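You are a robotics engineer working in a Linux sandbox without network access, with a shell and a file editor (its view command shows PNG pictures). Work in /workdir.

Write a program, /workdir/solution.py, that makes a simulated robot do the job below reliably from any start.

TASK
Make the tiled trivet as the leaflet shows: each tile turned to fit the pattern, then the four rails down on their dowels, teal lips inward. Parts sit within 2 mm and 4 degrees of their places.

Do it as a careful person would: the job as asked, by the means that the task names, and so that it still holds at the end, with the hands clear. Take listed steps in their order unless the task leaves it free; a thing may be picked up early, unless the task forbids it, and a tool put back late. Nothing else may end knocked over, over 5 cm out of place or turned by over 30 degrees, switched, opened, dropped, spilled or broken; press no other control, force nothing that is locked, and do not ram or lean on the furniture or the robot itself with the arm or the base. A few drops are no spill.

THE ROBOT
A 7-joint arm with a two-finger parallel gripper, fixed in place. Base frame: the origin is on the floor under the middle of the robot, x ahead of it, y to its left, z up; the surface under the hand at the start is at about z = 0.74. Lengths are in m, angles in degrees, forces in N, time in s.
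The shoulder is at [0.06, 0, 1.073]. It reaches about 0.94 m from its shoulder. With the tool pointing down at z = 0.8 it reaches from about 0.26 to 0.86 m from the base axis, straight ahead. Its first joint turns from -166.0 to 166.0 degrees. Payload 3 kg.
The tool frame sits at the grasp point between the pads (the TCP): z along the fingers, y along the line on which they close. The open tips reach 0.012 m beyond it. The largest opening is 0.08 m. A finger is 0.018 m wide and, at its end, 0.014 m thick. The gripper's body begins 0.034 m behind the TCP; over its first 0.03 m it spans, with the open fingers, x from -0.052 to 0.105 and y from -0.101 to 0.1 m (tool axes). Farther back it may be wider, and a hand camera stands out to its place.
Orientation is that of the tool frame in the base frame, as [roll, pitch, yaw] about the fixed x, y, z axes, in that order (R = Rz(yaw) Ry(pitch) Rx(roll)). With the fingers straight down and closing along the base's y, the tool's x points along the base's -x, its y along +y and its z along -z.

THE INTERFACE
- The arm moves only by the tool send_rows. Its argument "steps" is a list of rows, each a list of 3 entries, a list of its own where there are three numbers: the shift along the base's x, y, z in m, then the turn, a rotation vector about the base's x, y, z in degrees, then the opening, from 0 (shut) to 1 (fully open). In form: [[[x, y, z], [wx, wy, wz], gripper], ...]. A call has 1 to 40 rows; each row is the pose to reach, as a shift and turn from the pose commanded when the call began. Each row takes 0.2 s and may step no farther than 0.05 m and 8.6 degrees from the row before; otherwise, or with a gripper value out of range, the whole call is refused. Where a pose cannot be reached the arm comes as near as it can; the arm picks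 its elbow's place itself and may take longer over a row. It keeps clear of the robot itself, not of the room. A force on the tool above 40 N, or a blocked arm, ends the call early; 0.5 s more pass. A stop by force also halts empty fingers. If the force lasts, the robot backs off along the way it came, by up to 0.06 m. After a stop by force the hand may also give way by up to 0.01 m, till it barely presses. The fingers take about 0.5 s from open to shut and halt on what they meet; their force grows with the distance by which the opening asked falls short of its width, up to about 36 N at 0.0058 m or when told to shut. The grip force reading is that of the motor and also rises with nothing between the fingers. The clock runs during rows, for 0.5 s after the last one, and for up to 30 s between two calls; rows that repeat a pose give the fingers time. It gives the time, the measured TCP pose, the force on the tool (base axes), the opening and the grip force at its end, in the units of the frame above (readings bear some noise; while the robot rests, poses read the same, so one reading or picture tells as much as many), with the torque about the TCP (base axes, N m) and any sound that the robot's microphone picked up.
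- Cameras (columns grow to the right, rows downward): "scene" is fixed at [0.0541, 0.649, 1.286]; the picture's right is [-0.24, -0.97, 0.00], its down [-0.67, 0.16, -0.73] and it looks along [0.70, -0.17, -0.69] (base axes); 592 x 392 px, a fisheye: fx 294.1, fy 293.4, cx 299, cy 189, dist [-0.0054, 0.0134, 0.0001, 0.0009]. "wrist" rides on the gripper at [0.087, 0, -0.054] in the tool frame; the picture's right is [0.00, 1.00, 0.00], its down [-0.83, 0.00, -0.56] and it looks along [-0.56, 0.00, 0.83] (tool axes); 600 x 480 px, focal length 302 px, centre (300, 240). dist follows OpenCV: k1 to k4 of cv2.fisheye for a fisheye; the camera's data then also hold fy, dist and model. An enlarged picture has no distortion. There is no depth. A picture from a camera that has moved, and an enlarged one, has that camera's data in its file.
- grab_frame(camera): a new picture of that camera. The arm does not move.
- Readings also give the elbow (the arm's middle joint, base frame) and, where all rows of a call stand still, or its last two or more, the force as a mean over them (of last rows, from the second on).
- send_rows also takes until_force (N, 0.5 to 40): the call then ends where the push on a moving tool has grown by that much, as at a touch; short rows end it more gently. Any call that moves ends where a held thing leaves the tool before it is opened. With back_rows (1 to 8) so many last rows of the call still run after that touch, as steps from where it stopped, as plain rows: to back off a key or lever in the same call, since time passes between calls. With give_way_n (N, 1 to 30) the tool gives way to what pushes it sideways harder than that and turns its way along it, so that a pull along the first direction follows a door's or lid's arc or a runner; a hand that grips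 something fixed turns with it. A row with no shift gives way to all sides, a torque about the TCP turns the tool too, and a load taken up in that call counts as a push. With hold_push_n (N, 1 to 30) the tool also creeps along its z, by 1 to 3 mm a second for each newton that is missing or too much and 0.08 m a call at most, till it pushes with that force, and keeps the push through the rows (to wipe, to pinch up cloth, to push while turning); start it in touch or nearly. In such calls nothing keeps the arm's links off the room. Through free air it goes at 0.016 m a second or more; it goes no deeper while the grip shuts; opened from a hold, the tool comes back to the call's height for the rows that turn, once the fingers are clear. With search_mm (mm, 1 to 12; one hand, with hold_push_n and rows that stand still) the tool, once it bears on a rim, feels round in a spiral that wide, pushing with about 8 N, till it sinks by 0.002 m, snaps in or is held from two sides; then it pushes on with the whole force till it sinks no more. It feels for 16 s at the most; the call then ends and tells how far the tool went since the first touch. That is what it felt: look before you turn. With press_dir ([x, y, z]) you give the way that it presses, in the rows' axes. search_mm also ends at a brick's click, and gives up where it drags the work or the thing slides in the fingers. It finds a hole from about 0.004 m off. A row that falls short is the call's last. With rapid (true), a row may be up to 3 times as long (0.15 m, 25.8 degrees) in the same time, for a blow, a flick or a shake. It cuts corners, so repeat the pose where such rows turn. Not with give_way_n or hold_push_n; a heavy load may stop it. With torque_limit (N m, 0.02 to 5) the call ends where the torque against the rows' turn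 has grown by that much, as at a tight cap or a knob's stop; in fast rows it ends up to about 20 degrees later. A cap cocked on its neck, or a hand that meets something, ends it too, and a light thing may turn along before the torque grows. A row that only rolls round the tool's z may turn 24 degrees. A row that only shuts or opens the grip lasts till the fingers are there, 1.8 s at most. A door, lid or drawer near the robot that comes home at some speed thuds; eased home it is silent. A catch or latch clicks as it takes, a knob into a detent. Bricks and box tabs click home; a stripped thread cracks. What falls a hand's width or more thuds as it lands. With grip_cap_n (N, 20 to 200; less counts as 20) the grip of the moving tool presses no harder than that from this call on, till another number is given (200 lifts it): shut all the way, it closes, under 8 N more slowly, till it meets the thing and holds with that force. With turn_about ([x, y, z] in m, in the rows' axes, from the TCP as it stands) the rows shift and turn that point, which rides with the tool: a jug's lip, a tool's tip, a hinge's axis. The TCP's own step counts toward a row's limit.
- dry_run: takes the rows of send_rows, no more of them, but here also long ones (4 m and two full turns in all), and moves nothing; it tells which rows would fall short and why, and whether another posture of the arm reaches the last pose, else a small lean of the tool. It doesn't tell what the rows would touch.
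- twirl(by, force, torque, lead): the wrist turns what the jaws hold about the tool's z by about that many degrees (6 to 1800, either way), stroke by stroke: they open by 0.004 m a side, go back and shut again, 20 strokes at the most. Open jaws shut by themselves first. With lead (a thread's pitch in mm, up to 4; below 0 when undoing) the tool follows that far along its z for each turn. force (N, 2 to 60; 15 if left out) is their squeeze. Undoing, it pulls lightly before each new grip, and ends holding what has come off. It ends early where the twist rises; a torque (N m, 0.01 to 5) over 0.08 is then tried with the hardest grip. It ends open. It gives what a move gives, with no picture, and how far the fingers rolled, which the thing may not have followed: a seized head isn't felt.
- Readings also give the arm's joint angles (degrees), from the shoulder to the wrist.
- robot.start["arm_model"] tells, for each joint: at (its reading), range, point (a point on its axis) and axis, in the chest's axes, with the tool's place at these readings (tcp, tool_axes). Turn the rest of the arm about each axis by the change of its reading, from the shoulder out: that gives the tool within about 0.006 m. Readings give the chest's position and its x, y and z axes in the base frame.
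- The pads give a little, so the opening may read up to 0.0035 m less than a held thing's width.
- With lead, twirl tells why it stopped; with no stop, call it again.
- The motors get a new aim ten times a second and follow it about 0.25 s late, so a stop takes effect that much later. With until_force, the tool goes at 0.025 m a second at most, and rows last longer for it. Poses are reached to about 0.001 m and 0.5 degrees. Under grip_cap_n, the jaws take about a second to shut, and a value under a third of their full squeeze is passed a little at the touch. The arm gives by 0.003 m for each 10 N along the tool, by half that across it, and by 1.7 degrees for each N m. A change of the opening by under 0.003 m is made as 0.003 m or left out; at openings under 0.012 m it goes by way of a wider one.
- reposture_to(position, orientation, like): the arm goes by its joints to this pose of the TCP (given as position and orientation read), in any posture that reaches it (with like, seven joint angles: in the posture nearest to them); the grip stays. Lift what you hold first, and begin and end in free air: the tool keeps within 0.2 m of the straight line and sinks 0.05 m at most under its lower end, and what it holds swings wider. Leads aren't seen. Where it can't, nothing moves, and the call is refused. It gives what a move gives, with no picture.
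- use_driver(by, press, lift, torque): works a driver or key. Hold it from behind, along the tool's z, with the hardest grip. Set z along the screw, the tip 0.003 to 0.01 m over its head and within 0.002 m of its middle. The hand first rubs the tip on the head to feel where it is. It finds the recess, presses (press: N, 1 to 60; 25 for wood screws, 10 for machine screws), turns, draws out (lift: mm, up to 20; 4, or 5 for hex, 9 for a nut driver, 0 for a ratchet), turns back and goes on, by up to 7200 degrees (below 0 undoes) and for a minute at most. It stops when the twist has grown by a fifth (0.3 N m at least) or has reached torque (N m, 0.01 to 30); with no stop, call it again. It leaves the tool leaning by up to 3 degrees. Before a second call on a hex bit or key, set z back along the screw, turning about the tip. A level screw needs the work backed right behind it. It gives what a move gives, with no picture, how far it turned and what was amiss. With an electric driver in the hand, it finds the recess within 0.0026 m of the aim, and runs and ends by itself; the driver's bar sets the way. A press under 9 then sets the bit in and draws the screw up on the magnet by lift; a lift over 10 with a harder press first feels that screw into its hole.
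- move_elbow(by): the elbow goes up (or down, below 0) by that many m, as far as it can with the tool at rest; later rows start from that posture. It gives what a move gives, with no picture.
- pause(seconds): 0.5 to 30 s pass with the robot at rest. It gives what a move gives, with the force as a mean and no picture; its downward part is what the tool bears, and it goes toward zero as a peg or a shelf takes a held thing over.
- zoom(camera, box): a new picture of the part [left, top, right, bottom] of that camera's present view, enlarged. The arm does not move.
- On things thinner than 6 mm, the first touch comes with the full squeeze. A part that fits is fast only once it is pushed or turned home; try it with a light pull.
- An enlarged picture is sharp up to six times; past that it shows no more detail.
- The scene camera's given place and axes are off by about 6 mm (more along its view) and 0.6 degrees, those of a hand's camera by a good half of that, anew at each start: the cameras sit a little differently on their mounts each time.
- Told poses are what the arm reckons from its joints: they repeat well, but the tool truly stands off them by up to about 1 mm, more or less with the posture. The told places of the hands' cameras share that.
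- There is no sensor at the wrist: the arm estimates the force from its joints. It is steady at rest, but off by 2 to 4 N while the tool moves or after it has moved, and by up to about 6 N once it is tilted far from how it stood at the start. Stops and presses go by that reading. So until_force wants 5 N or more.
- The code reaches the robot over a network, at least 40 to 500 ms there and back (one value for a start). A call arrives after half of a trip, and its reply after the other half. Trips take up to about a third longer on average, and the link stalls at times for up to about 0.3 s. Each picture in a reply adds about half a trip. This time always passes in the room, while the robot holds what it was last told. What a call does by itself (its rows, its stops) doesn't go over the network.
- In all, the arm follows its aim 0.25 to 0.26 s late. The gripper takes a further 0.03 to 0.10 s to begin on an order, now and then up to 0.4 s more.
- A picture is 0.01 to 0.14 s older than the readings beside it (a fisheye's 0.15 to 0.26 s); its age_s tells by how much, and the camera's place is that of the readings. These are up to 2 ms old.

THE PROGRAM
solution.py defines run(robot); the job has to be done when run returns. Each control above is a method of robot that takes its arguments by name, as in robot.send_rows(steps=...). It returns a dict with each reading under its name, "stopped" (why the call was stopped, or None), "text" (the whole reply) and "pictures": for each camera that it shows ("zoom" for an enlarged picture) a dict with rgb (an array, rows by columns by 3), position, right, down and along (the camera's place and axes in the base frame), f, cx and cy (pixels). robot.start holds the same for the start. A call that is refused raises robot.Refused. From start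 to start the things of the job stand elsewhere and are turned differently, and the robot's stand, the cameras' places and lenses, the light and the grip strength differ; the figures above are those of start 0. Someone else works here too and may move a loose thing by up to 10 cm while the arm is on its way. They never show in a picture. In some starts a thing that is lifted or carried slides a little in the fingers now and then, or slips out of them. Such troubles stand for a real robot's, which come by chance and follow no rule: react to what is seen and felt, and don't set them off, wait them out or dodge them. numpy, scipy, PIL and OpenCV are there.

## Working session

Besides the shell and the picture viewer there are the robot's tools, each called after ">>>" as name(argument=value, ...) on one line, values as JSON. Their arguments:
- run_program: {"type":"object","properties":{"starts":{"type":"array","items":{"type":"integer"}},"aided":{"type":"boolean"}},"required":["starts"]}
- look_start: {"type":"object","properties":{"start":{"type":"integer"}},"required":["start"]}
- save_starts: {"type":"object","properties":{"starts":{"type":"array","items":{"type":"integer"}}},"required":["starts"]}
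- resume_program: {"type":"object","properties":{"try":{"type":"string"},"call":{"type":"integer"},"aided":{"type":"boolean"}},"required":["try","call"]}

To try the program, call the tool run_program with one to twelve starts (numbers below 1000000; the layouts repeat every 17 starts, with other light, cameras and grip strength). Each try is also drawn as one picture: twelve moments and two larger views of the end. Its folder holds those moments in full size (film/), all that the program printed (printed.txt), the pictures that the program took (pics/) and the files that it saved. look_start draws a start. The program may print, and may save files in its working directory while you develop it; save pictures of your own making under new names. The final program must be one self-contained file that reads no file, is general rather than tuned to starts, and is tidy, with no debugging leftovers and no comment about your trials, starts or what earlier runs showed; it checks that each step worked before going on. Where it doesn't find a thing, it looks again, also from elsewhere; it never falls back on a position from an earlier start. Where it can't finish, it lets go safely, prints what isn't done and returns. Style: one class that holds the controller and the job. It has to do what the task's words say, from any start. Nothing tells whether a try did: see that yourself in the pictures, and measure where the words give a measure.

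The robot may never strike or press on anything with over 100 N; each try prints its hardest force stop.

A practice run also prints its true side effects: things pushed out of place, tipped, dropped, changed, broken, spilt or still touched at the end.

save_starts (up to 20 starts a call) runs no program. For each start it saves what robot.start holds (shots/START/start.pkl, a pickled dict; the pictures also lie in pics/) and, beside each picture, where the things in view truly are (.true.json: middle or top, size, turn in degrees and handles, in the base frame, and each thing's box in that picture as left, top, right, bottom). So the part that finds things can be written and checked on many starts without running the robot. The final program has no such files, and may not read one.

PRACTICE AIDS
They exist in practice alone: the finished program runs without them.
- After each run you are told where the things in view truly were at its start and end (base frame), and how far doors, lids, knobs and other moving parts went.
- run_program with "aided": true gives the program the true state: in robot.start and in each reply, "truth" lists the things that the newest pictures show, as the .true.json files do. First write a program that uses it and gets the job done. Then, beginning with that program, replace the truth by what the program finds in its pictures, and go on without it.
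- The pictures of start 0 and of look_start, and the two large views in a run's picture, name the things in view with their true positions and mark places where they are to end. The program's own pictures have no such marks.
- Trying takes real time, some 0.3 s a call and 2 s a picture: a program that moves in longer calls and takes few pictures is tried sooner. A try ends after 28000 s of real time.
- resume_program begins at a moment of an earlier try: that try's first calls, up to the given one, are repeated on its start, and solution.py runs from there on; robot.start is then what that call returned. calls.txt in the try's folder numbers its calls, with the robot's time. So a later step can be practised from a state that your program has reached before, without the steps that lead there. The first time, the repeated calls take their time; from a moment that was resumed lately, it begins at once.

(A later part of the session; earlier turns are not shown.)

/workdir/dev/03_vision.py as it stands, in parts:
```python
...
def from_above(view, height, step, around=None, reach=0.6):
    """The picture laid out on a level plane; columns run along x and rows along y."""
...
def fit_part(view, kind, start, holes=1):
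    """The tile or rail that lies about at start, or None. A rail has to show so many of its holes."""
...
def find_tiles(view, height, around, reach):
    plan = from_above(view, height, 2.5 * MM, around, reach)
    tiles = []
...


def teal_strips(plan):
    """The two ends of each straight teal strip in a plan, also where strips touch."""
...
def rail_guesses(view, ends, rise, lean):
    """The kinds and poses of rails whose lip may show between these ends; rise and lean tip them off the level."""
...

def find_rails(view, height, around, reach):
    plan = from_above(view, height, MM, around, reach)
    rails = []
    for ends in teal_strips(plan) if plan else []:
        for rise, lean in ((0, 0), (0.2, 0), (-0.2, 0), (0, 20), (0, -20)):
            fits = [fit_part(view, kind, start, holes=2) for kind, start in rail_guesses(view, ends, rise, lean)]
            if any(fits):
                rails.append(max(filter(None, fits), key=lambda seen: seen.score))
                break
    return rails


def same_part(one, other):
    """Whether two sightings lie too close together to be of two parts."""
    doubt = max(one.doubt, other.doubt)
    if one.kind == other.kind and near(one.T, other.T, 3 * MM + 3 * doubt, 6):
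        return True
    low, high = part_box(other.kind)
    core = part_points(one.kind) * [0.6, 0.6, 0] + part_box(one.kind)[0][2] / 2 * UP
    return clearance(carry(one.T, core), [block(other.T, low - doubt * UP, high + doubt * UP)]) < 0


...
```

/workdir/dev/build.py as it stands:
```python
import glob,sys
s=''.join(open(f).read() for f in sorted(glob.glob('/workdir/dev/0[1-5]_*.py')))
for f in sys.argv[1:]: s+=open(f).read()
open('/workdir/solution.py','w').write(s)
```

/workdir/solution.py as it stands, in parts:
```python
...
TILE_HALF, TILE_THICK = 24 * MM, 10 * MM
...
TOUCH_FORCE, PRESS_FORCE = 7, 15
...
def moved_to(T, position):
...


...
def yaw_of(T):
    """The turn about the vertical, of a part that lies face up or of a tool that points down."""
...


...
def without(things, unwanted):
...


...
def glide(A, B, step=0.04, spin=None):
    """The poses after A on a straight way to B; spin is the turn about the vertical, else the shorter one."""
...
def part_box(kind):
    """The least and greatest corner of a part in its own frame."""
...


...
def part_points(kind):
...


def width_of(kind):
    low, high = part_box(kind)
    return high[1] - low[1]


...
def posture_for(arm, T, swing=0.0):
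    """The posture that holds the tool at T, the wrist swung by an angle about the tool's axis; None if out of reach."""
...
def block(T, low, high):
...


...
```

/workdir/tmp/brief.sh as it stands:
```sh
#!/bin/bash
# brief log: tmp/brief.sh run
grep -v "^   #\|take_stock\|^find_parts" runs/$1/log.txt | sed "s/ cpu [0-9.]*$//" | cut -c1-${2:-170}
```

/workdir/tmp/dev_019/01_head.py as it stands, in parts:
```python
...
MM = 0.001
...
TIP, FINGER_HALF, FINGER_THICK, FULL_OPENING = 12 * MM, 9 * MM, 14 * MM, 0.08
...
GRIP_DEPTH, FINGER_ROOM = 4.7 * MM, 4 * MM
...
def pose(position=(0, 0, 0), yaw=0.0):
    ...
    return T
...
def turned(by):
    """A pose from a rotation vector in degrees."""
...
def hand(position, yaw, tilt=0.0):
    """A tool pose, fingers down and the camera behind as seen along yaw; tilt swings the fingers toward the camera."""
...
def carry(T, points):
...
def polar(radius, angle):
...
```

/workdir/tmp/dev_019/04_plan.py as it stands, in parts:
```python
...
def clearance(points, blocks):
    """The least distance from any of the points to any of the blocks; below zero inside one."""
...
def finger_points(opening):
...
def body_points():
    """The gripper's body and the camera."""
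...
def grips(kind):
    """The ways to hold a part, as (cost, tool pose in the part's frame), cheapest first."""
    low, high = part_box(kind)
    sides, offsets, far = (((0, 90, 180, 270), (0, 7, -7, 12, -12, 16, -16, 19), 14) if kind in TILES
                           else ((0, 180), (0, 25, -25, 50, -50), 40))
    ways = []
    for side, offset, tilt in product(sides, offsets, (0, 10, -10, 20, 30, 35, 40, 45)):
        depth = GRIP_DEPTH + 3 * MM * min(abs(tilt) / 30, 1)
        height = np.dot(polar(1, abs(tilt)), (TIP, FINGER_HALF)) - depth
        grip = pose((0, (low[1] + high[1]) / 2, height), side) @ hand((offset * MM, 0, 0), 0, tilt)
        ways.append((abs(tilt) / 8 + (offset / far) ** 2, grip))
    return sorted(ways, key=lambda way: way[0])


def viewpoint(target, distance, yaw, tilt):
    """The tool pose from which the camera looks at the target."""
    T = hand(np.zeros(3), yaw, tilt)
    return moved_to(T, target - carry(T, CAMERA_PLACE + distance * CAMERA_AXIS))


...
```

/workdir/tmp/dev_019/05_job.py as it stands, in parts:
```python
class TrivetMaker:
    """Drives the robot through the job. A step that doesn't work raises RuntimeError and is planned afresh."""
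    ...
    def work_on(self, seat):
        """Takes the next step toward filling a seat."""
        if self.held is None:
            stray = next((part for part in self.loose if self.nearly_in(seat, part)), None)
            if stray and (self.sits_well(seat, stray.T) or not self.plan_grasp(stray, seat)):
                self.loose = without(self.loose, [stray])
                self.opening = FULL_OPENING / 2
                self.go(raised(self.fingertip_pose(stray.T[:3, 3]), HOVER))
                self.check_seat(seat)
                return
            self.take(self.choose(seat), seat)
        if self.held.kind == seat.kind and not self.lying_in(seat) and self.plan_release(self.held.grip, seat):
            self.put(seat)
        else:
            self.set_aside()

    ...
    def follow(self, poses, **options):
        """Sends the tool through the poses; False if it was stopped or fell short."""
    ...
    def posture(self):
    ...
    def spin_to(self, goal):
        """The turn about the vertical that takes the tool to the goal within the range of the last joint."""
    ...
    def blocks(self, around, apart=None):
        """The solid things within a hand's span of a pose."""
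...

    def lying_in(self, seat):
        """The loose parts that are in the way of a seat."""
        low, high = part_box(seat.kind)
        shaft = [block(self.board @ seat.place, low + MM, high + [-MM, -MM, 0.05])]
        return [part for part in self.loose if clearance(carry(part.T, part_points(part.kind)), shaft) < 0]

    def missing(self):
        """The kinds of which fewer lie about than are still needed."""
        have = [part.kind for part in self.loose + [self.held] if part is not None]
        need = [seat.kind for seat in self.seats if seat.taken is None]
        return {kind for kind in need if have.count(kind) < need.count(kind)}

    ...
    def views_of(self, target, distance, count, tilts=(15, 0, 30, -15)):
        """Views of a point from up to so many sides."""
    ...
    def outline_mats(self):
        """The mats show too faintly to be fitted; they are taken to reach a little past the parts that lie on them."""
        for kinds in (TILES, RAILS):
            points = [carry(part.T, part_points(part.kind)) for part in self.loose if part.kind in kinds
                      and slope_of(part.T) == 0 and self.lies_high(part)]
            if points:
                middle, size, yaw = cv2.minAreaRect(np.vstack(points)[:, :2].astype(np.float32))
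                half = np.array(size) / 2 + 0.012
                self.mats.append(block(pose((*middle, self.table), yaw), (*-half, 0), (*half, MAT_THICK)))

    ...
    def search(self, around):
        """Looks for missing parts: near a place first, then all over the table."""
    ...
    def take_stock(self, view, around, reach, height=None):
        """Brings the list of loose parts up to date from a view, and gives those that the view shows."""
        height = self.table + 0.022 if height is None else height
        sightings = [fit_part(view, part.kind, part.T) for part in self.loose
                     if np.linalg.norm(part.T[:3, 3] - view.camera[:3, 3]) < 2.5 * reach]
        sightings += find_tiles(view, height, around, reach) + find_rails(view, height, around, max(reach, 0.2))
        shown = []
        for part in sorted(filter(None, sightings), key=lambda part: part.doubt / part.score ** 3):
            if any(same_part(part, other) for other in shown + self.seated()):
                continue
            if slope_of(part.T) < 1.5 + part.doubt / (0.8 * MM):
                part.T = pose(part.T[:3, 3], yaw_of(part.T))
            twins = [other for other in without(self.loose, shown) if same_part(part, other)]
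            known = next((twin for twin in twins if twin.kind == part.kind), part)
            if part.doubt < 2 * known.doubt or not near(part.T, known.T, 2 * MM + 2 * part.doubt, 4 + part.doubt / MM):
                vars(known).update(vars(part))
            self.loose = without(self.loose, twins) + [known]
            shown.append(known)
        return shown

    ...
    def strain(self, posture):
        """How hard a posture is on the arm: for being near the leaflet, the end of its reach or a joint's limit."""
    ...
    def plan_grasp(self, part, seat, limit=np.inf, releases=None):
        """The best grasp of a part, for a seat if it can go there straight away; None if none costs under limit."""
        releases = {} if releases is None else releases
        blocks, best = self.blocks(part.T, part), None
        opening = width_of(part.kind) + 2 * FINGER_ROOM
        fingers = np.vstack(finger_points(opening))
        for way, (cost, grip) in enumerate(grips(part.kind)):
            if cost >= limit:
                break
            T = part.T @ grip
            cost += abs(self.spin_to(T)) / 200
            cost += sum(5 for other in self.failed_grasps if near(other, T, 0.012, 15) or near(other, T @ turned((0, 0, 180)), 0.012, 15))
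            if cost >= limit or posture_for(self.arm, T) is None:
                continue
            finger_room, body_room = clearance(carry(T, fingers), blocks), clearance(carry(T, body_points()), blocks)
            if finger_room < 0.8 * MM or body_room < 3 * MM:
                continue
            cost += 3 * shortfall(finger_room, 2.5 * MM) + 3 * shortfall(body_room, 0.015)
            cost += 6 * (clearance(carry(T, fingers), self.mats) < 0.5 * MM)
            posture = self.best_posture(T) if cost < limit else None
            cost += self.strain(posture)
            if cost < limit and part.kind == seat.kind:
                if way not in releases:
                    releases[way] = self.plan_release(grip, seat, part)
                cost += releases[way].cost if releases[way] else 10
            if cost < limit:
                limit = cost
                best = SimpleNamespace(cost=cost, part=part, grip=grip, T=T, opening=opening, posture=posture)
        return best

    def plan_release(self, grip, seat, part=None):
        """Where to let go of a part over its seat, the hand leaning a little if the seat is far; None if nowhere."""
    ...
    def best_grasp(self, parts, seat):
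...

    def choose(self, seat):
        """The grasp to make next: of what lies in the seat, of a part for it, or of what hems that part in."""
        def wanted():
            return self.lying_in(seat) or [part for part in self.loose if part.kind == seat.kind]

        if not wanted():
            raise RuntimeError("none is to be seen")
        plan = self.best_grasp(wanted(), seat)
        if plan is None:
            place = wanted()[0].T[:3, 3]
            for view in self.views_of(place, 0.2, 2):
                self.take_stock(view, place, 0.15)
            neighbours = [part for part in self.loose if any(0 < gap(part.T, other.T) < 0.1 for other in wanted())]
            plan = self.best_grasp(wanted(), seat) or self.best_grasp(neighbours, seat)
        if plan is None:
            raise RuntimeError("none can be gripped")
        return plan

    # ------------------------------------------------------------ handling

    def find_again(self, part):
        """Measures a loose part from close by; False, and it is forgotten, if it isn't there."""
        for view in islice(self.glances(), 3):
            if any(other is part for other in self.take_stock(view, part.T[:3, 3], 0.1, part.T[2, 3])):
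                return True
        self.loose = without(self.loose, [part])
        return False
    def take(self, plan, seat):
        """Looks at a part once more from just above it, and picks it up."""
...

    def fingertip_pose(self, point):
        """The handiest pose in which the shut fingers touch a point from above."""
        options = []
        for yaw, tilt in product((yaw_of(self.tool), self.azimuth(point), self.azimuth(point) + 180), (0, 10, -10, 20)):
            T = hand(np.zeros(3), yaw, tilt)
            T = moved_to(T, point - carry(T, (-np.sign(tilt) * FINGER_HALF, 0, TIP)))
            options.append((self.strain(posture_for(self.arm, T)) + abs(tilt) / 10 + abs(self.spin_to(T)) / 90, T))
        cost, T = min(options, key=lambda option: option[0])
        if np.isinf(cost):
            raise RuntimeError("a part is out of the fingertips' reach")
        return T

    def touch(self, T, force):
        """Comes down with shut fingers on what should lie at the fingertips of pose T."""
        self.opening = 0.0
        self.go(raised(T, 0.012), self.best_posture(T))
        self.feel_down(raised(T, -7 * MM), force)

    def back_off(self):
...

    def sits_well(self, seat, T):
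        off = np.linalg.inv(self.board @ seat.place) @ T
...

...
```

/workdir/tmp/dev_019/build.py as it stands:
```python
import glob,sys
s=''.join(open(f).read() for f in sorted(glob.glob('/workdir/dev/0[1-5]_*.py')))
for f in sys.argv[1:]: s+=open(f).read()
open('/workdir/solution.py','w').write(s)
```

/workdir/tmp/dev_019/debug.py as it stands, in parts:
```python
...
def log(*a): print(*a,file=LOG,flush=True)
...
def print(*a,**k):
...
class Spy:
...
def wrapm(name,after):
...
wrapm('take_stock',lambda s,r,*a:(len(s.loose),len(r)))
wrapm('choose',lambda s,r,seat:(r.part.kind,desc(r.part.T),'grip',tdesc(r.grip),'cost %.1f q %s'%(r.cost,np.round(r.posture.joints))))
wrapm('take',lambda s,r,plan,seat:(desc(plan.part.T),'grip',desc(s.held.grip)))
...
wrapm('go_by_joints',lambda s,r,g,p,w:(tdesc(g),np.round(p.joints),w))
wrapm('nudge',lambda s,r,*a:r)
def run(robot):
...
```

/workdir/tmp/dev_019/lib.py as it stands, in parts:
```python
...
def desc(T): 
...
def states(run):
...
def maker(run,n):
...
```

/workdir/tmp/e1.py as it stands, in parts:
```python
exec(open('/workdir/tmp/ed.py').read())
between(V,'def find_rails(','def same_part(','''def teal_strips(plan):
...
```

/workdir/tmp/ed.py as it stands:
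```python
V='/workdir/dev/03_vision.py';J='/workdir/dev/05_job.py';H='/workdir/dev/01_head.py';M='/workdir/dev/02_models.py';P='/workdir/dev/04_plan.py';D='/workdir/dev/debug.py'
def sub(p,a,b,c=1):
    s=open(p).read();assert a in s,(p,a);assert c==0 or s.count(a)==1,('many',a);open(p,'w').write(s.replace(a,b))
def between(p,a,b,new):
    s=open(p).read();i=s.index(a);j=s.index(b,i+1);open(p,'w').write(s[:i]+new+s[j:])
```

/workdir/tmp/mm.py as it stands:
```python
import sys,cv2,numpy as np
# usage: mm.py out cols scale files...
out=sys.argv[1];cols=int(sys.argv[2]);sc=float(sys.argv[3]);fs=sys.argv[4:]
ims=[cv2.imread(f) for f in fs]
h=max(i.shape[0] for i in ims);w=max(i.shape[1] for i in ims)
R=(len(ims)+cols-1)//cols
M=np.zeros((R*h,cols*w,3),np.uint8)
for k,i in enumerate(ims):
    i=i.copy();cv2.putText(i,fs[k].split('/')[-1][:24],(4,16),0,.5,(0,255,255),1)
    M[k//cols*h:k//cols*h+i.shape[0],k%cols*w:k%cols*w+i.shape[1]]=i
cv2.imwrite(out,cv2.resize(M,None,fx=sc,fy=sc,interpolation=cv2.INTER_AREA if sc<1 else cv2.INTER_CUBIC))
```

```bash
cd /workdir; cat > tmp/e2.py <<'E'
exec(open('/workdir/tmp/ed.py').read())
between(V,'def find_rails(','def same_part(','''def find_rails(view, height, around, reach, tipped):
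    """The rails in a view; those that are tipped far off the level only if asked for."""
    plan = from_above(view, height, MM, around, reach)
    rails = []
    for ends in teal_strips(plan) if plan else []:
        for rise, lean in [(0, 0)] + tipped * [(0.2, 0), (-0.2, 0), (0, 20), (0, -20)]:
            fits = [fit_part(view, kind, start, holes=2) for kind, start in rail_guesses(view, ends, rise, lean)]
            fits = [seen for seen in fits if seen and seen.score > 0.8]
            if fits:
                rails.append(max(fits, key=lambda seen: seen.score))
                break
    return rails


''')
sub(J,'''        sightings += find_tiles(view, height, around, reach) + find_rails(view, height, around, max(reach, 0.2))
''','''        sightings += find_tiles(view, height, around, reach)
        sightings += find_rails(view, height, around, max(reach, 0.2), around is None)
''')
between(P,'    ways = []\n    for side, offset, tilt','def viewpoint','''    ways = []
    for side, offset, tilt, roll in product(sides, offsets, (0, 10, -10, 20, 30, 35, 40, 45), (0, 4, -4)):
        depth = GRIP_DEPTH + 3 * MM * min(abs(tilt) / 30, 1)
        height = np.dot(polar(1, abs(tilt)), (TIP, FINGER_HALF)) - depth
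        grip = pose((0, (low[1] + high[1]) / 2, height), side) @ turned((roll, 0, 0))
        ways.append((abs(tilt) / 8 + (offset / far) ** 2 + 1.5 * abs(roll), grip @ hand((offset * MM, 0, 0), 0, tilt)))
    return sorted(ways, key=lambda way: way[0])


''')
E
python tmp/e2.py; cat > tmp/c6.py <<'E'
exec(open('/workdir/dev/lib.py').read())
m,v=maker('019_start55',257)
seat=[s for s in m.seats if s.taken is None][0]
t=time.time();p=m.choose(seat);print(p.cost,desc(p.grip),desc(p.T),p.posture.joints,time.time()-t)
r=m.plan_release(p.grip,seat);print(r and (r.cost,r.drop,desc(r.T)))
print(clearance(carry(p.T,np.vstack(finger_points(.056))),m.blocks(p.T,p.part)),clearance(carry(p.T,body_points()),m.blocks(p.T,p.part)))
E
python tmp/c6.py
```

```text
13.19231813992244 (0.0 16.0 7.3) rp 176.0 0.0 yaw 90.00 (626.3 159.1 764.6) rp -167.6 4.0 yaw 31.11 [ -15.07076434   43.6716578    28.9706445   110.49245921  -15.41075428   39.46667922 -189.67078452] 2.5466601848602295
(np.float64(4.458910136328782), np.float64(0.007000000000000001), '(443.4 689.9 784.5) rp 178.0 0.0 yaw 135.32')
0.00304258215940445 0.012751149553248589
```

```bash
cd /workdir; cat > tmp/e3.py <<'E'
exec(open('/workdir/tmp/ed.py').read())
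between(J,'    def lying_in(self, seat):','    def missing(','''    def lying_over(self, kind, T, depth):
        """The loose parts that reach into the shaft over a part's outline, which begins so deep under its top."""
        low, high = part_box(kind)
        shaft = [block(T, (*low[:2] + MM, -depth), (*high[:2] - MM, 0.05))]
        return [part for part in self.loose if part.T is not T and clearance(solid(part), shaft) < 0]

    def lying_in(self, seat):
        return self.lying_over(seat.kind, self.board @ seat.place, TILE_THICK - MM)

''')
sub(H,'''def width_of(kind):''','''def solid(part):
    """Points that fill a part where it lies."""
    return carry(part.T, part_points(part.kind))


def width_of(kind):''')
sub(J,'points = [carry(part.T, part_points(part.kind)) for part in self.loose if part.kind in kinds\n                      and slope_of','points = [solid(part) for part in self.loose if part.kind in kinds and slope_of')
sub(J,'''        releases = {} if releases is None else releases
''','''        if self.lying_over(part.kind, part.T, 0.0):
            return None
        releases = {} if releases is None else releases
''')
between(J,'    def choose(self, seat):','    # ------------------------------------------------------------ handling','''    def wanted(self, seat):
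        """The parts that lie in a seat's way, else those that are meant for it."""
        parts = self.lying_in(seat) or [part for part in self.loose if part.kind == seat.kind]
        if not parts:
            raise RuntimeError("none is to be seen")
        return parts

    def choose(self, seat):
        """The grasp to make next, of a wanted part or of what hems it in; None if there is none."""
        plan = self.best_grasp(self.wanted(seat), seat)
        if plan is None:
            place = self.wanted(seat)[0].T[:3, 3]
            for view in self.views_of(place, 0.2, 2):
                self.take_stock(view, place, 0.15)
            parts = self.wanted(seat)
            bodies = [block(part.T, *part_box(part.kind)) for part in parts]
            neighbours = [part for part in without(self.loose, parts) if clearance(solid(part), bodies) < 0.03]
            plan = self.best_grasp(parts, seat) or self.best_grasp(neighbours, seat)
        return plan

''')
sub(J,'''            self.take(self.choose(seat), seat)
''','''            plan = self.choose(seat)
            if plan is None:
                self.drag(self.wanted(seat)[0])
                return
            self.take(plan, seat)
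''')
between(J,'    def fingertip_pose(','    def touch(','''    def fingertip_pose(self, point):
        """The handiest pose in which the shut fingers touch a point from above."""
        options = []
        for yaw, tilt in product((yaw_of(self.tool), *range(0, 360, 30)), (0, 10, -10, 20)):
            T = hand(np.zeros(3), yaw, tilt)
            T = moved_to(T, point - carry(T, (-np.sign(tilt) * FINGER_HALF, 0, TIP)))
            if clearance(carry(T, body_points()), self.blocks(T)) > 0.01:
                cost = self.strain(posture_for(self.arm, T)) + abs(tilt) / 10 + abs(self.spin_to(T)) / 90
                options.append((cost, T))
        cost, T = min(options, key=lambda option: option[0], default=(np.inf, None))
        if np.isinf(cost):
            raise RuntimeError("a part is out of the fingertips' reach")
        return T

''')
sub(J,'''    def sits_well(self''','''    def drag(self, part):
        """Draws a part that can't be gripped out into the open, under the fingertips."""
        def openness(shift):
            rooms = [min(clearance(solid(part) + share * shift, walls), 0.04) for share in (0.25, 0.5, 1)]
            return sum(rooms) - 0.3 * max(np.linalg.norm((part.T[:3, 3] + shift - self.arm.shoulder)[:2]), 0.7)

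        foot = solid(part)[:, 2].min() + 3 * MM
        walls = [body for body in self.blocks(part.T, part) + self.mats if carry(body.T, body.high)[2] > foot]
        shift = max((np.append(polar(0.04, angle), 0) for angle in range(0, 360, 20)), key=openness)
        self.touch(self.fingertip_pose(part.T[:3, 3]), TOUCH_FORCE)
        self.follow(glide(self.tool, pose(shift) @ self.tool, 2 * MM), hold_push_n=TOUCH_FORCE)
        self.back_off()
        self.loose = without(self.loose, [part])
        self.search(self.tool[:3, 3])

    def sits_well(self''')
sub(D,"wrapm('choose',lambda s,r,seat:(r.part.kind","wrapm('choose',lambda s,r,seat:r and (r.part.kind")
sub(D,"wrapm('nudge',","wrapm('drag',lambda s,r,p:(desc(p.T),parts(s)))\nwrapm('nudge',")
E
python tmp/e3.py; grep -n "outline_mats" -A9 dev/05_job.py | tail -12; python tmp/c6.py
cat > dev/mkresume.py <<'E'
# usage: python dev/mkresume.py RUN N [extra files]: build a solution that carries on from the state at look N of RUN
import sys,pickle,base64,subprocess,glob
run,n=sys.argv[1],int(sys.argv[2])
S={s['n']:s for s in pickle.load(open('/workdir/runs/%s/states.pkl'%run,'rb'))}[n]
subprocess.run(['python','/workdir/dev/build.py','/workdir/dev/debug.py']+sys.argv[3:])
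open('/workdir/solution.py','a').write('''

import base64
def _init(s,robot):
    s.robot=robot;vars(s).update(pickle.loads(base64.b64decode(%r)));s.wide_views=[];s.reading=pickle.loads(base64.b64decode(%r));robot.n=%d
    for k,x in globals().get('NEWSTATE',{}).items(): vars(s).setdefault(k,x)
TrivetMaker.__init__=_init
TrivetMaker.survey=TrivetMaker.calibrate_camera=lambda s:None
TrivetMaker.find_parts=globals().get('prepare',lambda s:s.search(s.tool[:3,3]) if s.held is None else None)
TrivetMaker.is_bare_table=lambda s,p:True
'''%(base64.b64encode(S['state']),base64.b64encode(pickle.dumps(S['reading'])),n))
E
sed -n 205,212p runs/019_start55/calls.txt | cut -c1-150; grep -n "#20[6-9] " runs/019_start55/log.txt | cut -c1-120
```

```text
397:        self.outline_mats()
398-
399:    def outline_mats(self):
400-        """The mats show too faintly to be fitted; they are taken to reach a little past the parts that lie on them."""
401-        for kinds in (TILES, RAILS):
402-            points = [solid(part) for part in self.loose if part.kind in kinds and slope_of(part.T) == 0 and self.lies_high(part)]
403-            if points:
404-                middle, size, yaw = cv2.minAreaRect(np.vstack(points)[:, :2].astype(np.float32))
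405-                half = np.array(size) / 2 + 0.012
406-                self.mats.append(block(pose((*middle, self.table), yaw), (*-half, 0), (*half, MAT_THICK)))
407-
408-    def lies_high(self, part):
13.19231813992244 (0.0 16.0 7.3) rp 176.0 0.0 yaw 90.00 (626.3 159.1 764.6) rp -167.6 4.0 yaw 31.11 [ -15.07076434   43.6716578    28.9706445   110.49245921  -15.41075428   39.46667922 -189.67078452] 2.4801549911499023
(np.float64(4.458910136328782), np.float64(0.007000000000000001), '(443.4 689.9 784.5) rp 178.0 0.0 yaw 135.32')
0.00304258215940445 0.012751149553248589
205 384.8 s send_rows
206 385.8 s send_rows
207 386.9 s send_rows
208 387.0 s grab_frame
209 392.4 s send_rows
210 392.4 s grab_frame
211 395.2 s send_rows
212 397.9 s send_rows
404:   #206 t386 send_rows n1 d[0. 0. 0.] w[0 0 0] g0.69  -> [576.5 556.5 782.9] q[ 46  60   2  67  -2  53 -87] F[-2.5, 
405:   #207 t387 send_rows n3 d[ 0.   0.  37.8] w[-0. -0. -0.] g0.69  -> [577.2 556.3 821.4] q[ 47  56   0  68   0  55 -
406:   #208 grab_frame
414:   #209 t392 send_rows n20 d[  25.8 -410.9  -16.3] w[-25.1  22.2 -98.9] g0.70  -> [602.8 145.6 804.8] q[ 31  43 -21 
```

```bash
cd /workdir; python dev/mkresume.py 019_start55 208; python -c "import solution"
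```

```text
(no output)
```

>>> resume_program(try="019_start55", call=208)

```text
start 55: the program ran to its end; ended at 581 s after 115 calls; force stops 0; side effects: none; picture: runs/020_start55/film.png
truly, at the start (base frame, m): blue tile middle [0.61, 0.154, 0.753], turned 119.0 degrees; green tile middle [0.639, 0.349, 0.754], turned 45.0 degrees; green tile middle [0.592, 0.405, 0.754], turned -88.0 degrees; blue tile middle [0.529, 0.349, 0.754], turned -136.0 degrees; green tile middle [0.748, 0.525, 0.745], turned -97.0 degrees; yellow tile middle [0.639, 0.239, 0.754], turned 43.0 degrees; yellow tile middle [0.734, 0.269, 0.752], turned 3.0 degrees; green tile middle [0.72, 0.405, 0.754], turned -151.0 degrees; blue tile middle [0.584, 0.294, 0.754], turned 138.0 degrees; green tile middle [0.474, 0.294, 0.754], turned 133.0 degrees; green tile middle [0.639, 0.46, 0.754], turned -132.0 degrees; blue tile middle [0.529, 0.239, 0.754], turned -133.0 degrees; long rail middle [0.274, 0.697, 0.756], turned -137.0 degrees; long rail middle [0.192, 0.785, 0.756], turned -137.0 degrees; short rail middle [0.233, 0.741, 0.756], turned -137.0 degrees; short rail middle [0.152, 0.829, 0.756], turned -137.0 degrees
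truly, at the end (base frame, m): blue tile middle [0.455, 0.679, 0.765], turned -135.0 degrees; green tile middle [0.418, 0.643, 0.765], turned -135.0 degrees; green tile middle [0.455, 0.532, 0.765], turned -45.0 degrees; blue tile middle [0.492, 0.495, 0.765], turned 45.0 degrees; green tile middle [0.492, 0.642, 0.765], turned 135.0 degrees; yellow tile middle [0.492, 0.569, 0.765], turned 45.0 degrees; yellow tile middle [0.455, 0.605, 0.765], turned -135.0 degrees; green tile middle [0.529, 0.532, 0.765], turned 45.0 degrees; blue tile middle [0.382, 0.606, 0.765], turned -45.0 degrees; green tile middle [0.529, 0.605, 0.765], turned 135.0 degrees; green tile middle [0.418, 0.568, 0.765], turned -45.0 degrees; blue tile middle [0.566, 0.569, 0.765], turned 135.0 degrees; long rail middle [0.411, 0.524, 0.767], turned -45.0 degrees; long rail middle [0.536, 0.65, 0.767], turned 135.0 degrees; short rail middle [0.393, 0.668, 0.767], turned -135.0 degrees; short rail middle [0.555, 0.506, 0.767], turned 45.0 degrees
blue tile: in place
blue tile: in place
short rail: in place
short rail: in place
long rail: in place
long rail: in place
The trivet is made.
```

```bash
cd /workdir; grep -h -B2 "slipped out" runs/*/log.txt | grep "^   #" | cut -c1-330 | tail -32
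```

```text
   #58 t130 send_rows n16 d[ 51.1 388.8  31.3] w[-0.  0. 92.] g0.00  -> [698.   99.6 799.2] q[ 21  40 -12 104  13  38 -88] F[-1.3, 2.9, -0.1] w0.0000 stopped in row 15: the held thing left the tool; the commanded pose is now the measured one 
   #95 t177 send_rows n5 d[-0.1  0.7 18.9] w[-3.9  0.   0.5] g0.00  -> [699.9   3.5 800.3] q[  1  38   0 106   0  36 -90] F[0.6, 1.6, -1.4] w0.0000 stopped in row 5: the held thing left the tool; the commanded pose is now the measured one 
   #95 t178 send_rows n15 d[-79.1 259.4  32.5] w[ -0.   -0.1 -87.8] g0.00  -> [675.9 -38.2 799.8] q[  9  36 -12 112  13  33 -43] F[-1.0, 1.2, 0.2] w0.0000 stopped in row 10: the held thing left the tool; the commanded pose is now the measured one 
   #36 t114 send_rows n13 d[ -4.8 370.7  32.2] w[ -0.1   0.  -24.2] g0.00  -> [ 700.4 -111.5  800. ] q[ 10  42 -22 103  23  39  62] F[0.0, -1.7, 0.5] w0.0000 stopped in row 11: the held thing left the tool; the commanded pose is now the measured one 
   #119 t258 send_rows n15 d[-81.9 259.6  32.2] w[  0.    0.  -87.9] g0.00  -> [ 715.7 -173.8  800.4] q[-34  46  22  95 -23  43 -78] F[-0.4, 0.4, 0.0] w0.0000 stopped in row 4: the held thing left the tool; the commanded pose is now the measured one 
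   #177 t383 send_rows n1 d[0. 0. 0.] w[0 0 0] g1.00  -> [773.8  71.1 799.3] q[   7   50   -1   83    1   47 -175] F[-1.4, 0.4, 0.3] w0.0798  
   #178 t385 send_rows n1 d[0. 0. 0.] w[0 0 0] g0.00  -> [773.7  71.1 799.2] q[   7   50   -1   83    1   47 -175] F[-1.4, 0.4, 0.3] w0.0000  
   #88 t198 send_rows n15 d[-82.9 295.1  32.7] w[ -0.   -0.  -84.8] g0.00  -> [ 714.6 -234.5  799.1] q[-31  47  13  90 -14  44 -80] F[0.4, -0.1, 0.9] w0.0000 stopped in row 5: the held thing left the tool; the commanded pose is now the measured one 
   #119 t234 send_rows n25 d[-50.6 249.7  32.4] w[   0.    -0.3 -163.3] g0.00  -> [551.2 330.7 799.2] q[ 30  32   4 117  -4  30 -93] F[-0.9, -0.6, -3.4] w0.0000 stopped in row 15: the held thing left the tool; the commanded pose is now the measured one 
   #141 t274 send_rows n16 d[-164.7  192.    32.3] w[-0.   0.  92.2] g0.00  -> [763.1 340.2 799.8] q[ 44  64 -26  66  20  49  48] F[-1.3, -2.1, 0.0] w0.0000 stopped in row 5: the held thing left the tool; the commanded pose is now the measured one 
   #203 t406 send_rows n25 d[-235.3  340.4   32.9] w[ -0.    0.1 163.7] g0.00  -> [714.1 198.2 799.6] q[ 23  45  -7  95   8  41 -64] F[-2.2, -1.3, -0.7] w0.0000 stopped in row 6: the held thing left the tool; the commanded pose is now the measured one 
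   #284 t561 send_rows n25 d[ 335.2 -265.1   33. ] w[  -0.     0.  -160.7] g0.00  -> [463.5 555.8 804.4] q[ 36  47  21  93 -21  44 -70] F[1.4, -2.3, -0.8] w0.0000 stopped in row 15: the held thing left the tool; the commanded pose is now the measured one 
   #77 t188 send_rows n9 d[-26.7 206.6  32.8] w[-0.   0.   2.3] g0.00  -> [ 716.4 -273.8  799.3] q[ -2  53 -26  85  28  48  53] F[0.0, -1.1, -0.2] w0.0000 stopped in row 5: the held thing left the tool; the commanded pose is now the measured one 
   #248 t552 send_rows n25 d[  65.1 -503.7   32.4] w[   0.     0.  -158.4] g0.00  -> [ 691.9 -131.8  802.6] q[-16  39   4 105  -5  37 -25] F[0.0, 0.1, 0.3] w0.0000 stopped in row 22: the held thing left the tool; the commanded pose is now the measured one 
```

```bash
cd /workdir; cat > dev/inject2.py <<'E'

# ---- injected slips in mid-carry, development only
import random
RNG=random.Random();DROPS={};ARMED=[False];DRAGS=set(globals().get('DRAGSEATS',(3,9,13)))
_put=TrivetMaker.put
def put(s,seat):
    i=[q is seat for q in s.seats].index(True)
    if not DROPS: RNG.seed(int(s.board[0,3]*1e6))
    DROPS[i]=DROPS.get(i,0)+1;ARMED[0]=DROPS[i]<=(1 if i<12 else 2) and i>=globals().get('FIRSTDROP',0)
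    try: _put(s,seat)
    finally: ARMED[0]=False
TrivetMaker.put=put
_ga=Spy.__getattr__
def ga(s,name):
    call=_ga(s,name)
    if name!='send_rows': return call
    def rows(**k):
        st=k['steps']
        if not(ARMED[0] and len(st)>=6 and st[0][2]==0): 
            s.last=call(**k);return s.last
        ARMED[0]=False;j=RNG.randint(2,len(st)-2);w=(s.last['grip_width']+.005)/.08
        log('INJECTED SLIP at row',j,'of',len(st))
        call(steps=[[a,b,0 if i<j else w] for i,(a,b,_) in enumerate(st[:j+2])])
        r=call(steps=[[[0,0,0],[0,0,0],0]]);r['stopped']='injected';return r
    return rows
Spy.__getattr__=ga
_choose=TrivetMaker.choose
def choose(s,seat):
    i=[q is seat for q in s.seats].index(True)
    if i in DRAGS: DRAGS.discard(i);log('INJECTED DRAG');return None
    return _choose(s,seat)
TrivetMaker.choose=choose
E
python dev/build.py dev/debug.py dev/inject2.py; python -c "import solution"; rm -f log.txt
```

```text
(no output)
```

>>> run_program(starts=[51,54])

```text
start 51: the program ran to its end; ended at 1503 s after 635 calls; force stops 0; side effects: none; picture: runs/021_start51/film.png
truly, at the start (base frame, m): blue tile middle [0.658, 0.1, 0.754], turned -142.0 degrees; green tile middle [0.734, 0.264, 0.754], turned -58.0 degrees; green tile middle [0.655, 0.334, 0.754], turned -138.0 degrees; blue tile middle [0.575, 0.295, 0.754], turned -103.0 degrees; green tile middle [0.849, 0.248, 0.753], turned 21.0 degrees; yellow tile middle [0.71, 0.168, 0.754], turned 43.0 degrees; yellow tile middle [0.794, 0.191, 0.753], turned -27.0 degrees; green tile middle [0.795, 0.345, 0.754], turned 134.0 degrees; blue tile middle [0.655, 0.223, 0.754], turned 138.0 degrees; green tile middle [0.544, 0.223, 0.754], turned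 133.0 degrees; green tile middle [0.721, 0.365, 0.754], turned 44.0 degrees; blue tile middle [0.6, 0.168, 0.754], turned -133.0 degrees; long rail middle [0.353, 0.613, 0.756], turned 33.0 degrees; long rail middle [0.296, 0.753, 0.756], turned 44.0 degrees; short rail middle [0.295, 0.667, 0.756], turned -137.0 degrees; short rail middle [0.213, 0.754, 0.756], turned -137.0 degrees
truly, at the end (base frame, m): blue tile middle [0.453, 0.535, 0.765], turned -45.0 degrees; green tile middle [0.6, 0.461, 0.765], turned 45.0 degrees; green tile middle [0.526, 0.461, 0.765], turned -45.0 degrees; blue tile middle [0.526, 0.608, 0.765], turned -135.0 degrees; green tile middle [0.6, 0.535, 0.765], turned 135.0 degrees; yellow tile middle [0.563, 0.498, 0.765], turned 45.0 degrees; yellow tile middle [0.526, 0.535, 0.765], turned -135.0 degrees; green tile middle [0.489, 0.497, 0.765], turned -45.0 degrees; blue tile middle [0.563, 0.424, 0.765], turned 45.0 degrees; green tile middle [0.563, 0.571, 0.765], turned 135.0 degrees; green tile middle [0.489, 0.571, 0.765], turned -135.0 degrees; blue tile middle [0.636, 0.497, 0.765], turned 135.0 degrees; long rail middle [0.482, 0.454, 0.767], turned -45.0 degrees; long rail middle [0.607, 0.579, 0.767], turned 135.0 degrees; short rail middle [0.625, 0.435, 0.767], turned 45.0 degrees; short rail middle [0.464, 0.597, 0.767], turned -135.0 degrees
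yellow tile: the yellow tile slipped out of the fingers
yellow tile: in place
yellow tile: the yellow tile slipped out of the fingers
yellow tile: in place
green tile: the green tile slipped out of the fingers
green tile: in place
green tile: the green tile slipped out of the fingers
green tile: in place
green tile: the green tile slipped out of the fingers
green tile: in place
green tile: the green tile slipped out of the fingers
green tile: in place
green tile: the green tile slipped out of the fingers
green tile: in place
green tile: the green tile slipped out of the fingers
green tile: in place
blue tile: the blue tile slipped out of the fingers
blue tile: in place
blue tile: the blue tile slipped out of the fingers
blue tile: in place
blue tile: the blue tile slipped out of the fingers
blue tile: in place
blue tile: the blue tile slipped out of the fingers
blue tile: in place
short rail: the short rail slipped out of the fingers
short rail: a finger met something beside a short rail
short rail: a short rail is no longer where it was
short rail: a finger met something beside a short rail
short rail: the short rail slipped out of the fingers
short rail: in place
short rail: the short rail slipped out of the fingers
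short rail: the short rail slipped out of the fingers
short rail: in place
long rail: the long rail slipped out of the fingers
long rail: the long rail slipped out of the fingers
long rail: in place
long rail: the long rail slipped out of the fingers
long rail: the long rail slipped out of the fingers
long rail: in place
The trivet is made.

start 54: the program ran to its end; ended at 1306 s after 593 calls; force stops 0; side effects: none; picture: runs/021_start54/film.png
truly, at the start (base frame, m): blue tile middle [0.493, -0.283, 0.754], turned 2.0 degrees; green tile middle [0.649, -0.205, 0.754], turned 0.0 degrees; green tile middle [0.649, -0.127, 0.754], turned 177.0 degrees; blue tile middle [0.571, -0.127, 0.754], turned 179.0 degrees; green tile middle [0.73, -0.372, 0.745], turned 43.0 degrees; yellow tile middle [0.571, -0.283, 0.754], turned -2.0 degrees; yellow tile middle [0.649, -0.283, 0.754], turned 88.0 degrees; green tile middle [0.736, -0.191, 0.754], turned 90.0 degrees; blue tile middle [0.571, -0.205, 0.754], turned 93.0 degrees; green tile middle [0.493, -0.127, 0.754], turned 88.0 degrees; green tile middle [0.755, -0.112, 0.754], turned 45.0 degrees; blue tile middle [0.493, -0.205, 0.754], turned -178.0 degrees; long rail middle [0.642, 0.288, 0.756], turned 180.0 degrees; long rail middle [0.643, 0.408, 0.756], turned 180.0 degrees; short rail middle [0.642, 0.348, 0.756], turned 180.0 degrees; short rail middle [0.643, 0.468, 0.756], turned 180.0 degrees
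truly, at the end (base frame, m): blue tile middle [0.752, 0.002, 0.765], turned 90.0 degrees; green tile middle [0.7, 0.002, 0.765], turned 0.0 degrees; green tile middle [0.7, 0.158, 0.765], turned -180.0 degrees; blue tile middle [0.648, 0.158, 0.765], turned -90.0 degrees; green tile middle [0.752, 0.055, 0.765], turned 90.0 degrees; yellow tile middle [0.7, 0.106, 0.765], turned -180.0 degrees; yellow tile middle [0.7, 0.054, 0.765], turned 0.0 degrees; green tile middle [0.648, 0.106, 0.765], turned -90.0 degrees; blue tile middle [0.752, 0.159, 0.765], turned -180.0 degrees; green tile middle [0.752, 0.106, 0.765], turned 90.0 degrees; green tile middle [0.648, 0.054, 0.765], turned -90.0 degrees; blue tile middle [0.648, 0.002, 0.765], turned 0.0 degrees; long rail middle [0.611, 0.08, 0.767], turned -90.0 degrees; long rail middle [0.789, 0.08, 0.767], turned 90.0 degrees; short rail middle [0.7, -0.034, 0.767], turned 0.0 degrees; short rail middle [0.7, 0.194, 0.767], turned -180.0 degrees
yellow tile: the yellow tile slipped out of the fingers
yellow tile: in place
yellow tile: the yellow tile slipped out of the fingers
yellow tile: in place
green tile: the green tile slipped out of the fingers
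green tile: in place
green tile: the green tile slipped out of the fingers
green tile: in place
green tile: the green tile slipped out of the fingers
green tile: in place
green tile: the green tile slipped out of the fingers
green tile: in place
green tile: the green tile slipped out of the fingers
green tile: in place
green tile: the green tile slipped out of the fingers
green tile: in place
blue tile: the blue tile slipped out of the fingers
blue tile: in place
blue tile: the blue tile slipped out of the fingers
blue tile: in place
blue tile: the blue tile slipped out of the fingers
blue tile: in place
blue tile: the blue tile slipped out of the fingers
blue tile: in place
short rail: the short rail slipped out of the fingers
short rail: the short rail slipped out of the fingers
short rail: in place
short rail: in place
long rail: the long rail slipped out of the fingers
long rail: the long rail slipped out of the fingers
long rail: in place
long rail: the long rail slipped out of the fingers
long rail: the long rail slipped out of the fingers
long rail: in place
The trivet is made.
```

```bash
cd /workdir
for r in 021_start51 021_start54; do grep -n -A12 "INJECTED DRAG" runs/$r/log.txt | grep "hold_push\|^[0-9]*-drag" | cut -c1-260; done; tmp/brief.sh 021_start51 170 | grep -v "boardfit\|measure_board" | grep -n -A24 -m1 "choose ('short rail'"
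```

```text
200-   #111 t247 send_rows n21 d[-30.6  25.7   0. ] w[0. 0. 0.] g0.00 {'hold_push_n': 7} -> [516.4 248.2 771.2] q[  26   28    2  132   -3   20 -179] F[0.6, -0.7, 7.1] w0.0000  
548-   #283 t647 send_rows n22 d[30.6 25.7  0. ] w[0. 0. 0.] g0.00 {'hold_push_n': 7} -> [683.8 121.3 773.4] q[ 28  52 -20  86  11  64 -23] F[-4.1, -3.5, 11.0] w0.0000  
1012-   #503 t1243 send_rows n22 d[-37.6  13.7   0. ] w[0. 0. 0.] g0.00 {'hold_push_n': 7} -> [294.9 696.  775.8] q[77 56 -7 76  8 48 22] F[2.2, -0.7, 6.9] w0.0000  
1021-drag ('(331.0 682.1 764.3 | 0.0 0.0 -136.58)', 'lo(356.5 610.2 763.7 | 0.0 0.0 33.43) d0.48; sh(295.0 695.2 763.8 | 0.0 0.0 -137.60) d2.13; lo(263.9 384.8 756.9 | 0.0 0.0 43.76) d5.91') cpu 5.5
188-   #102 t224 send_rows n21 d[ 6.9 39.4  0. ] w[0. 0. 0.] g0.00 {'hold_push_n': 7} -> [500.5 -87.7 771.4] q[ -18   22    5  145   -9   13 -185] F[0.5, -3.4, 5.3] w0.0000  
196-drag ('(493.0 -126.7 759.7 | 0.0 0.0 -2.12)', 'lo(642.0 411.6 764.8 | 0.0 0.0 179.71) d0.70; lo(641.1 292.3 766.1 | 0.0 0.0 179.40) d0.74; sh(642.3 471.1 764.8 | 0.0 0.0 179.54) d1.88; sh(641.3 351.8 765.7 | 0.0 0.0 179.55) d1.66; gr(735.6 -190.2 760.0 | 0
507-   #261 t536 send_rows n21 d[ 30.6 -25.7   0. ] w[0. 0. 0.] g0.00 {'hold_push_n': 7} -> [ 519.2 -308.4  773.7] q[-15  38 -16 111   0  49 -30] F[0.4, -0.6, 6.8] w0.0000  
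791-   #403 t849 send_rows n22 d[ 37.6 -13.7   0. ] w[0. 0. 0.] g0.00 {'hold_push_n': 7} -> [720.  233.3 767.1] q[17 51  3 88 -4 41 21] F[-1.3, -1.5, 5.9] w0.0000  
799-drag ('(681.9 246.3 754.4 | 0.0 0.0 -179.51)', 'lo(437.0 217.7 755.9 | -0.0 0.1 179.55) d2.00; lo(642.8 412.6 763.8 | 0.0 0.0 179.66) d0.39; sh(702.2 239.9 755.7 | 0.0 0.0 -179.36) d1.54') cpu 8.4
167:choose ('short rail', '(211.3 756.2 762.9 | 0.0 0.0 -136.05)', 'grip', '(0.0 3.4 7.3 | y-0 s0)', 'cost 0.4 q [  78.   65.    0.   61.   -0.   54. -145.]')
168-take ('(211.2 756.9 763.6 | 0.0 0.0 -136.67)', 'grip', '(0.3 3.5 7.8 | -179.8 0.0 179.87)')
169-INJECTED SLIP at row 4 of 11
170->>> short rail: the short rail slipped out of the fingers
171-choose ('short rail', '(294.0 669.3 764.0 | 0.0 0.0 -136.81)', 'grip', '(0.0 3.4 7.3 | y180 s0)', 'cost 0.6 q [70. 52.  0. 86. -0. 43. 27.]')
172->>> short rail: a finger met something beside a short rail
173-choose ('long rail', '(298.7 751.7 763.8 | 0.0 0.0 44.03)', 'grip', '(50.0 3.4 7.7 | y180 s20)', 'cost 4.2 q [  78.   72.  -11.   53.   -0.   38. -148.]')
174-go_by_joints ('(332.3 788.9 809.5 | y-136 s20)', array([  78.,   72.,  -11.,   53.,   -0.,   38., -148.]), np.float64(0.02))
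175-take ('(298.6 751.6 762.8 | 0.0 0.0 43.86)', 'grip', '(50.0 3.5 8.0 | 180.0 -19.8 0.04)')
176-free_spot (297.8 421.2 762.7 | y-136 s20)
177-measure_grip (True, '(50.2 3.3 6.7 | -179.3 -19.2 -0.00)')
178-free_spot (298.1 421.2 761.4 | y-136 s19)
179-release at (-105.8 -200.4 -19.4 | -0.2 0.2 88.58)
180-choose ('short rail', '(286.6 704.6 765.1 | 1.8 2.8 -137.48)', 'grip', '(-50.0 3.4 7.3 | y-0 s4)', 'cost 9.9 q [  75.   69.   -7.   53.   -0.   59. -150.]')
181->>> short rail: a short rail is no longer where it was
182-choose ('short rail', '(293.5 669.0 763.8 | 0.0 0.0 -136.79)', 'grip', '(25.0 3.4 7.3 | y180 s0)', 'cost 1.0 q [71. 48.  0. 93. -0. 39. 28.]')
183->>> short rail: a finger met something beside a short rail
184-choose None
185-drag ('(293.2 669.2 763.7 | 0.0 0.0 -136.70)', 'lo(264.1 383.7 755.7 | 0.0 0.0 43.36) d3.23; lo(356.9 609.6 763.5 | 0.0 0.0 33.35) d0.39; sh(279.5 714.1 764.2 | 0.0 0.0 -
186-choose ('short rail', '(279.5 714.1 764.2 | 0.0 0.0 -135.88)', 'grip', '(0.0 3.4 7.3 | y180 s0)', 'cost 0.7 q [73. 59.  0. 72. -0. 49. 29.]')
187-take ('(278.3 715.0 763.9 | 0.0 0.0 -136.19)', 'grip', '(-0.1 3.2 7.3 | 179.9 -0.2 -0.21)')
188-INJECTED SLIP at row 3 of 9
189->>> short rail: the short rail slipped out of the fingers
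190-choose ('short rail', '(307.8 697.8 766.1 | 6.7 -0.1 -136.61)', 'grip', '(0.0 3.4 7.3 | y180 s4)', 'cost 8.2 q [ 79.  61. -10.  67.  -0.  58.  30.]')
191-take ('(308.1 697.7 765.3 | 8.4 0.3 -136.54)', 'grip', '(0.1 3.0 7.3 | -175.9 0.1 -0.08)')
```

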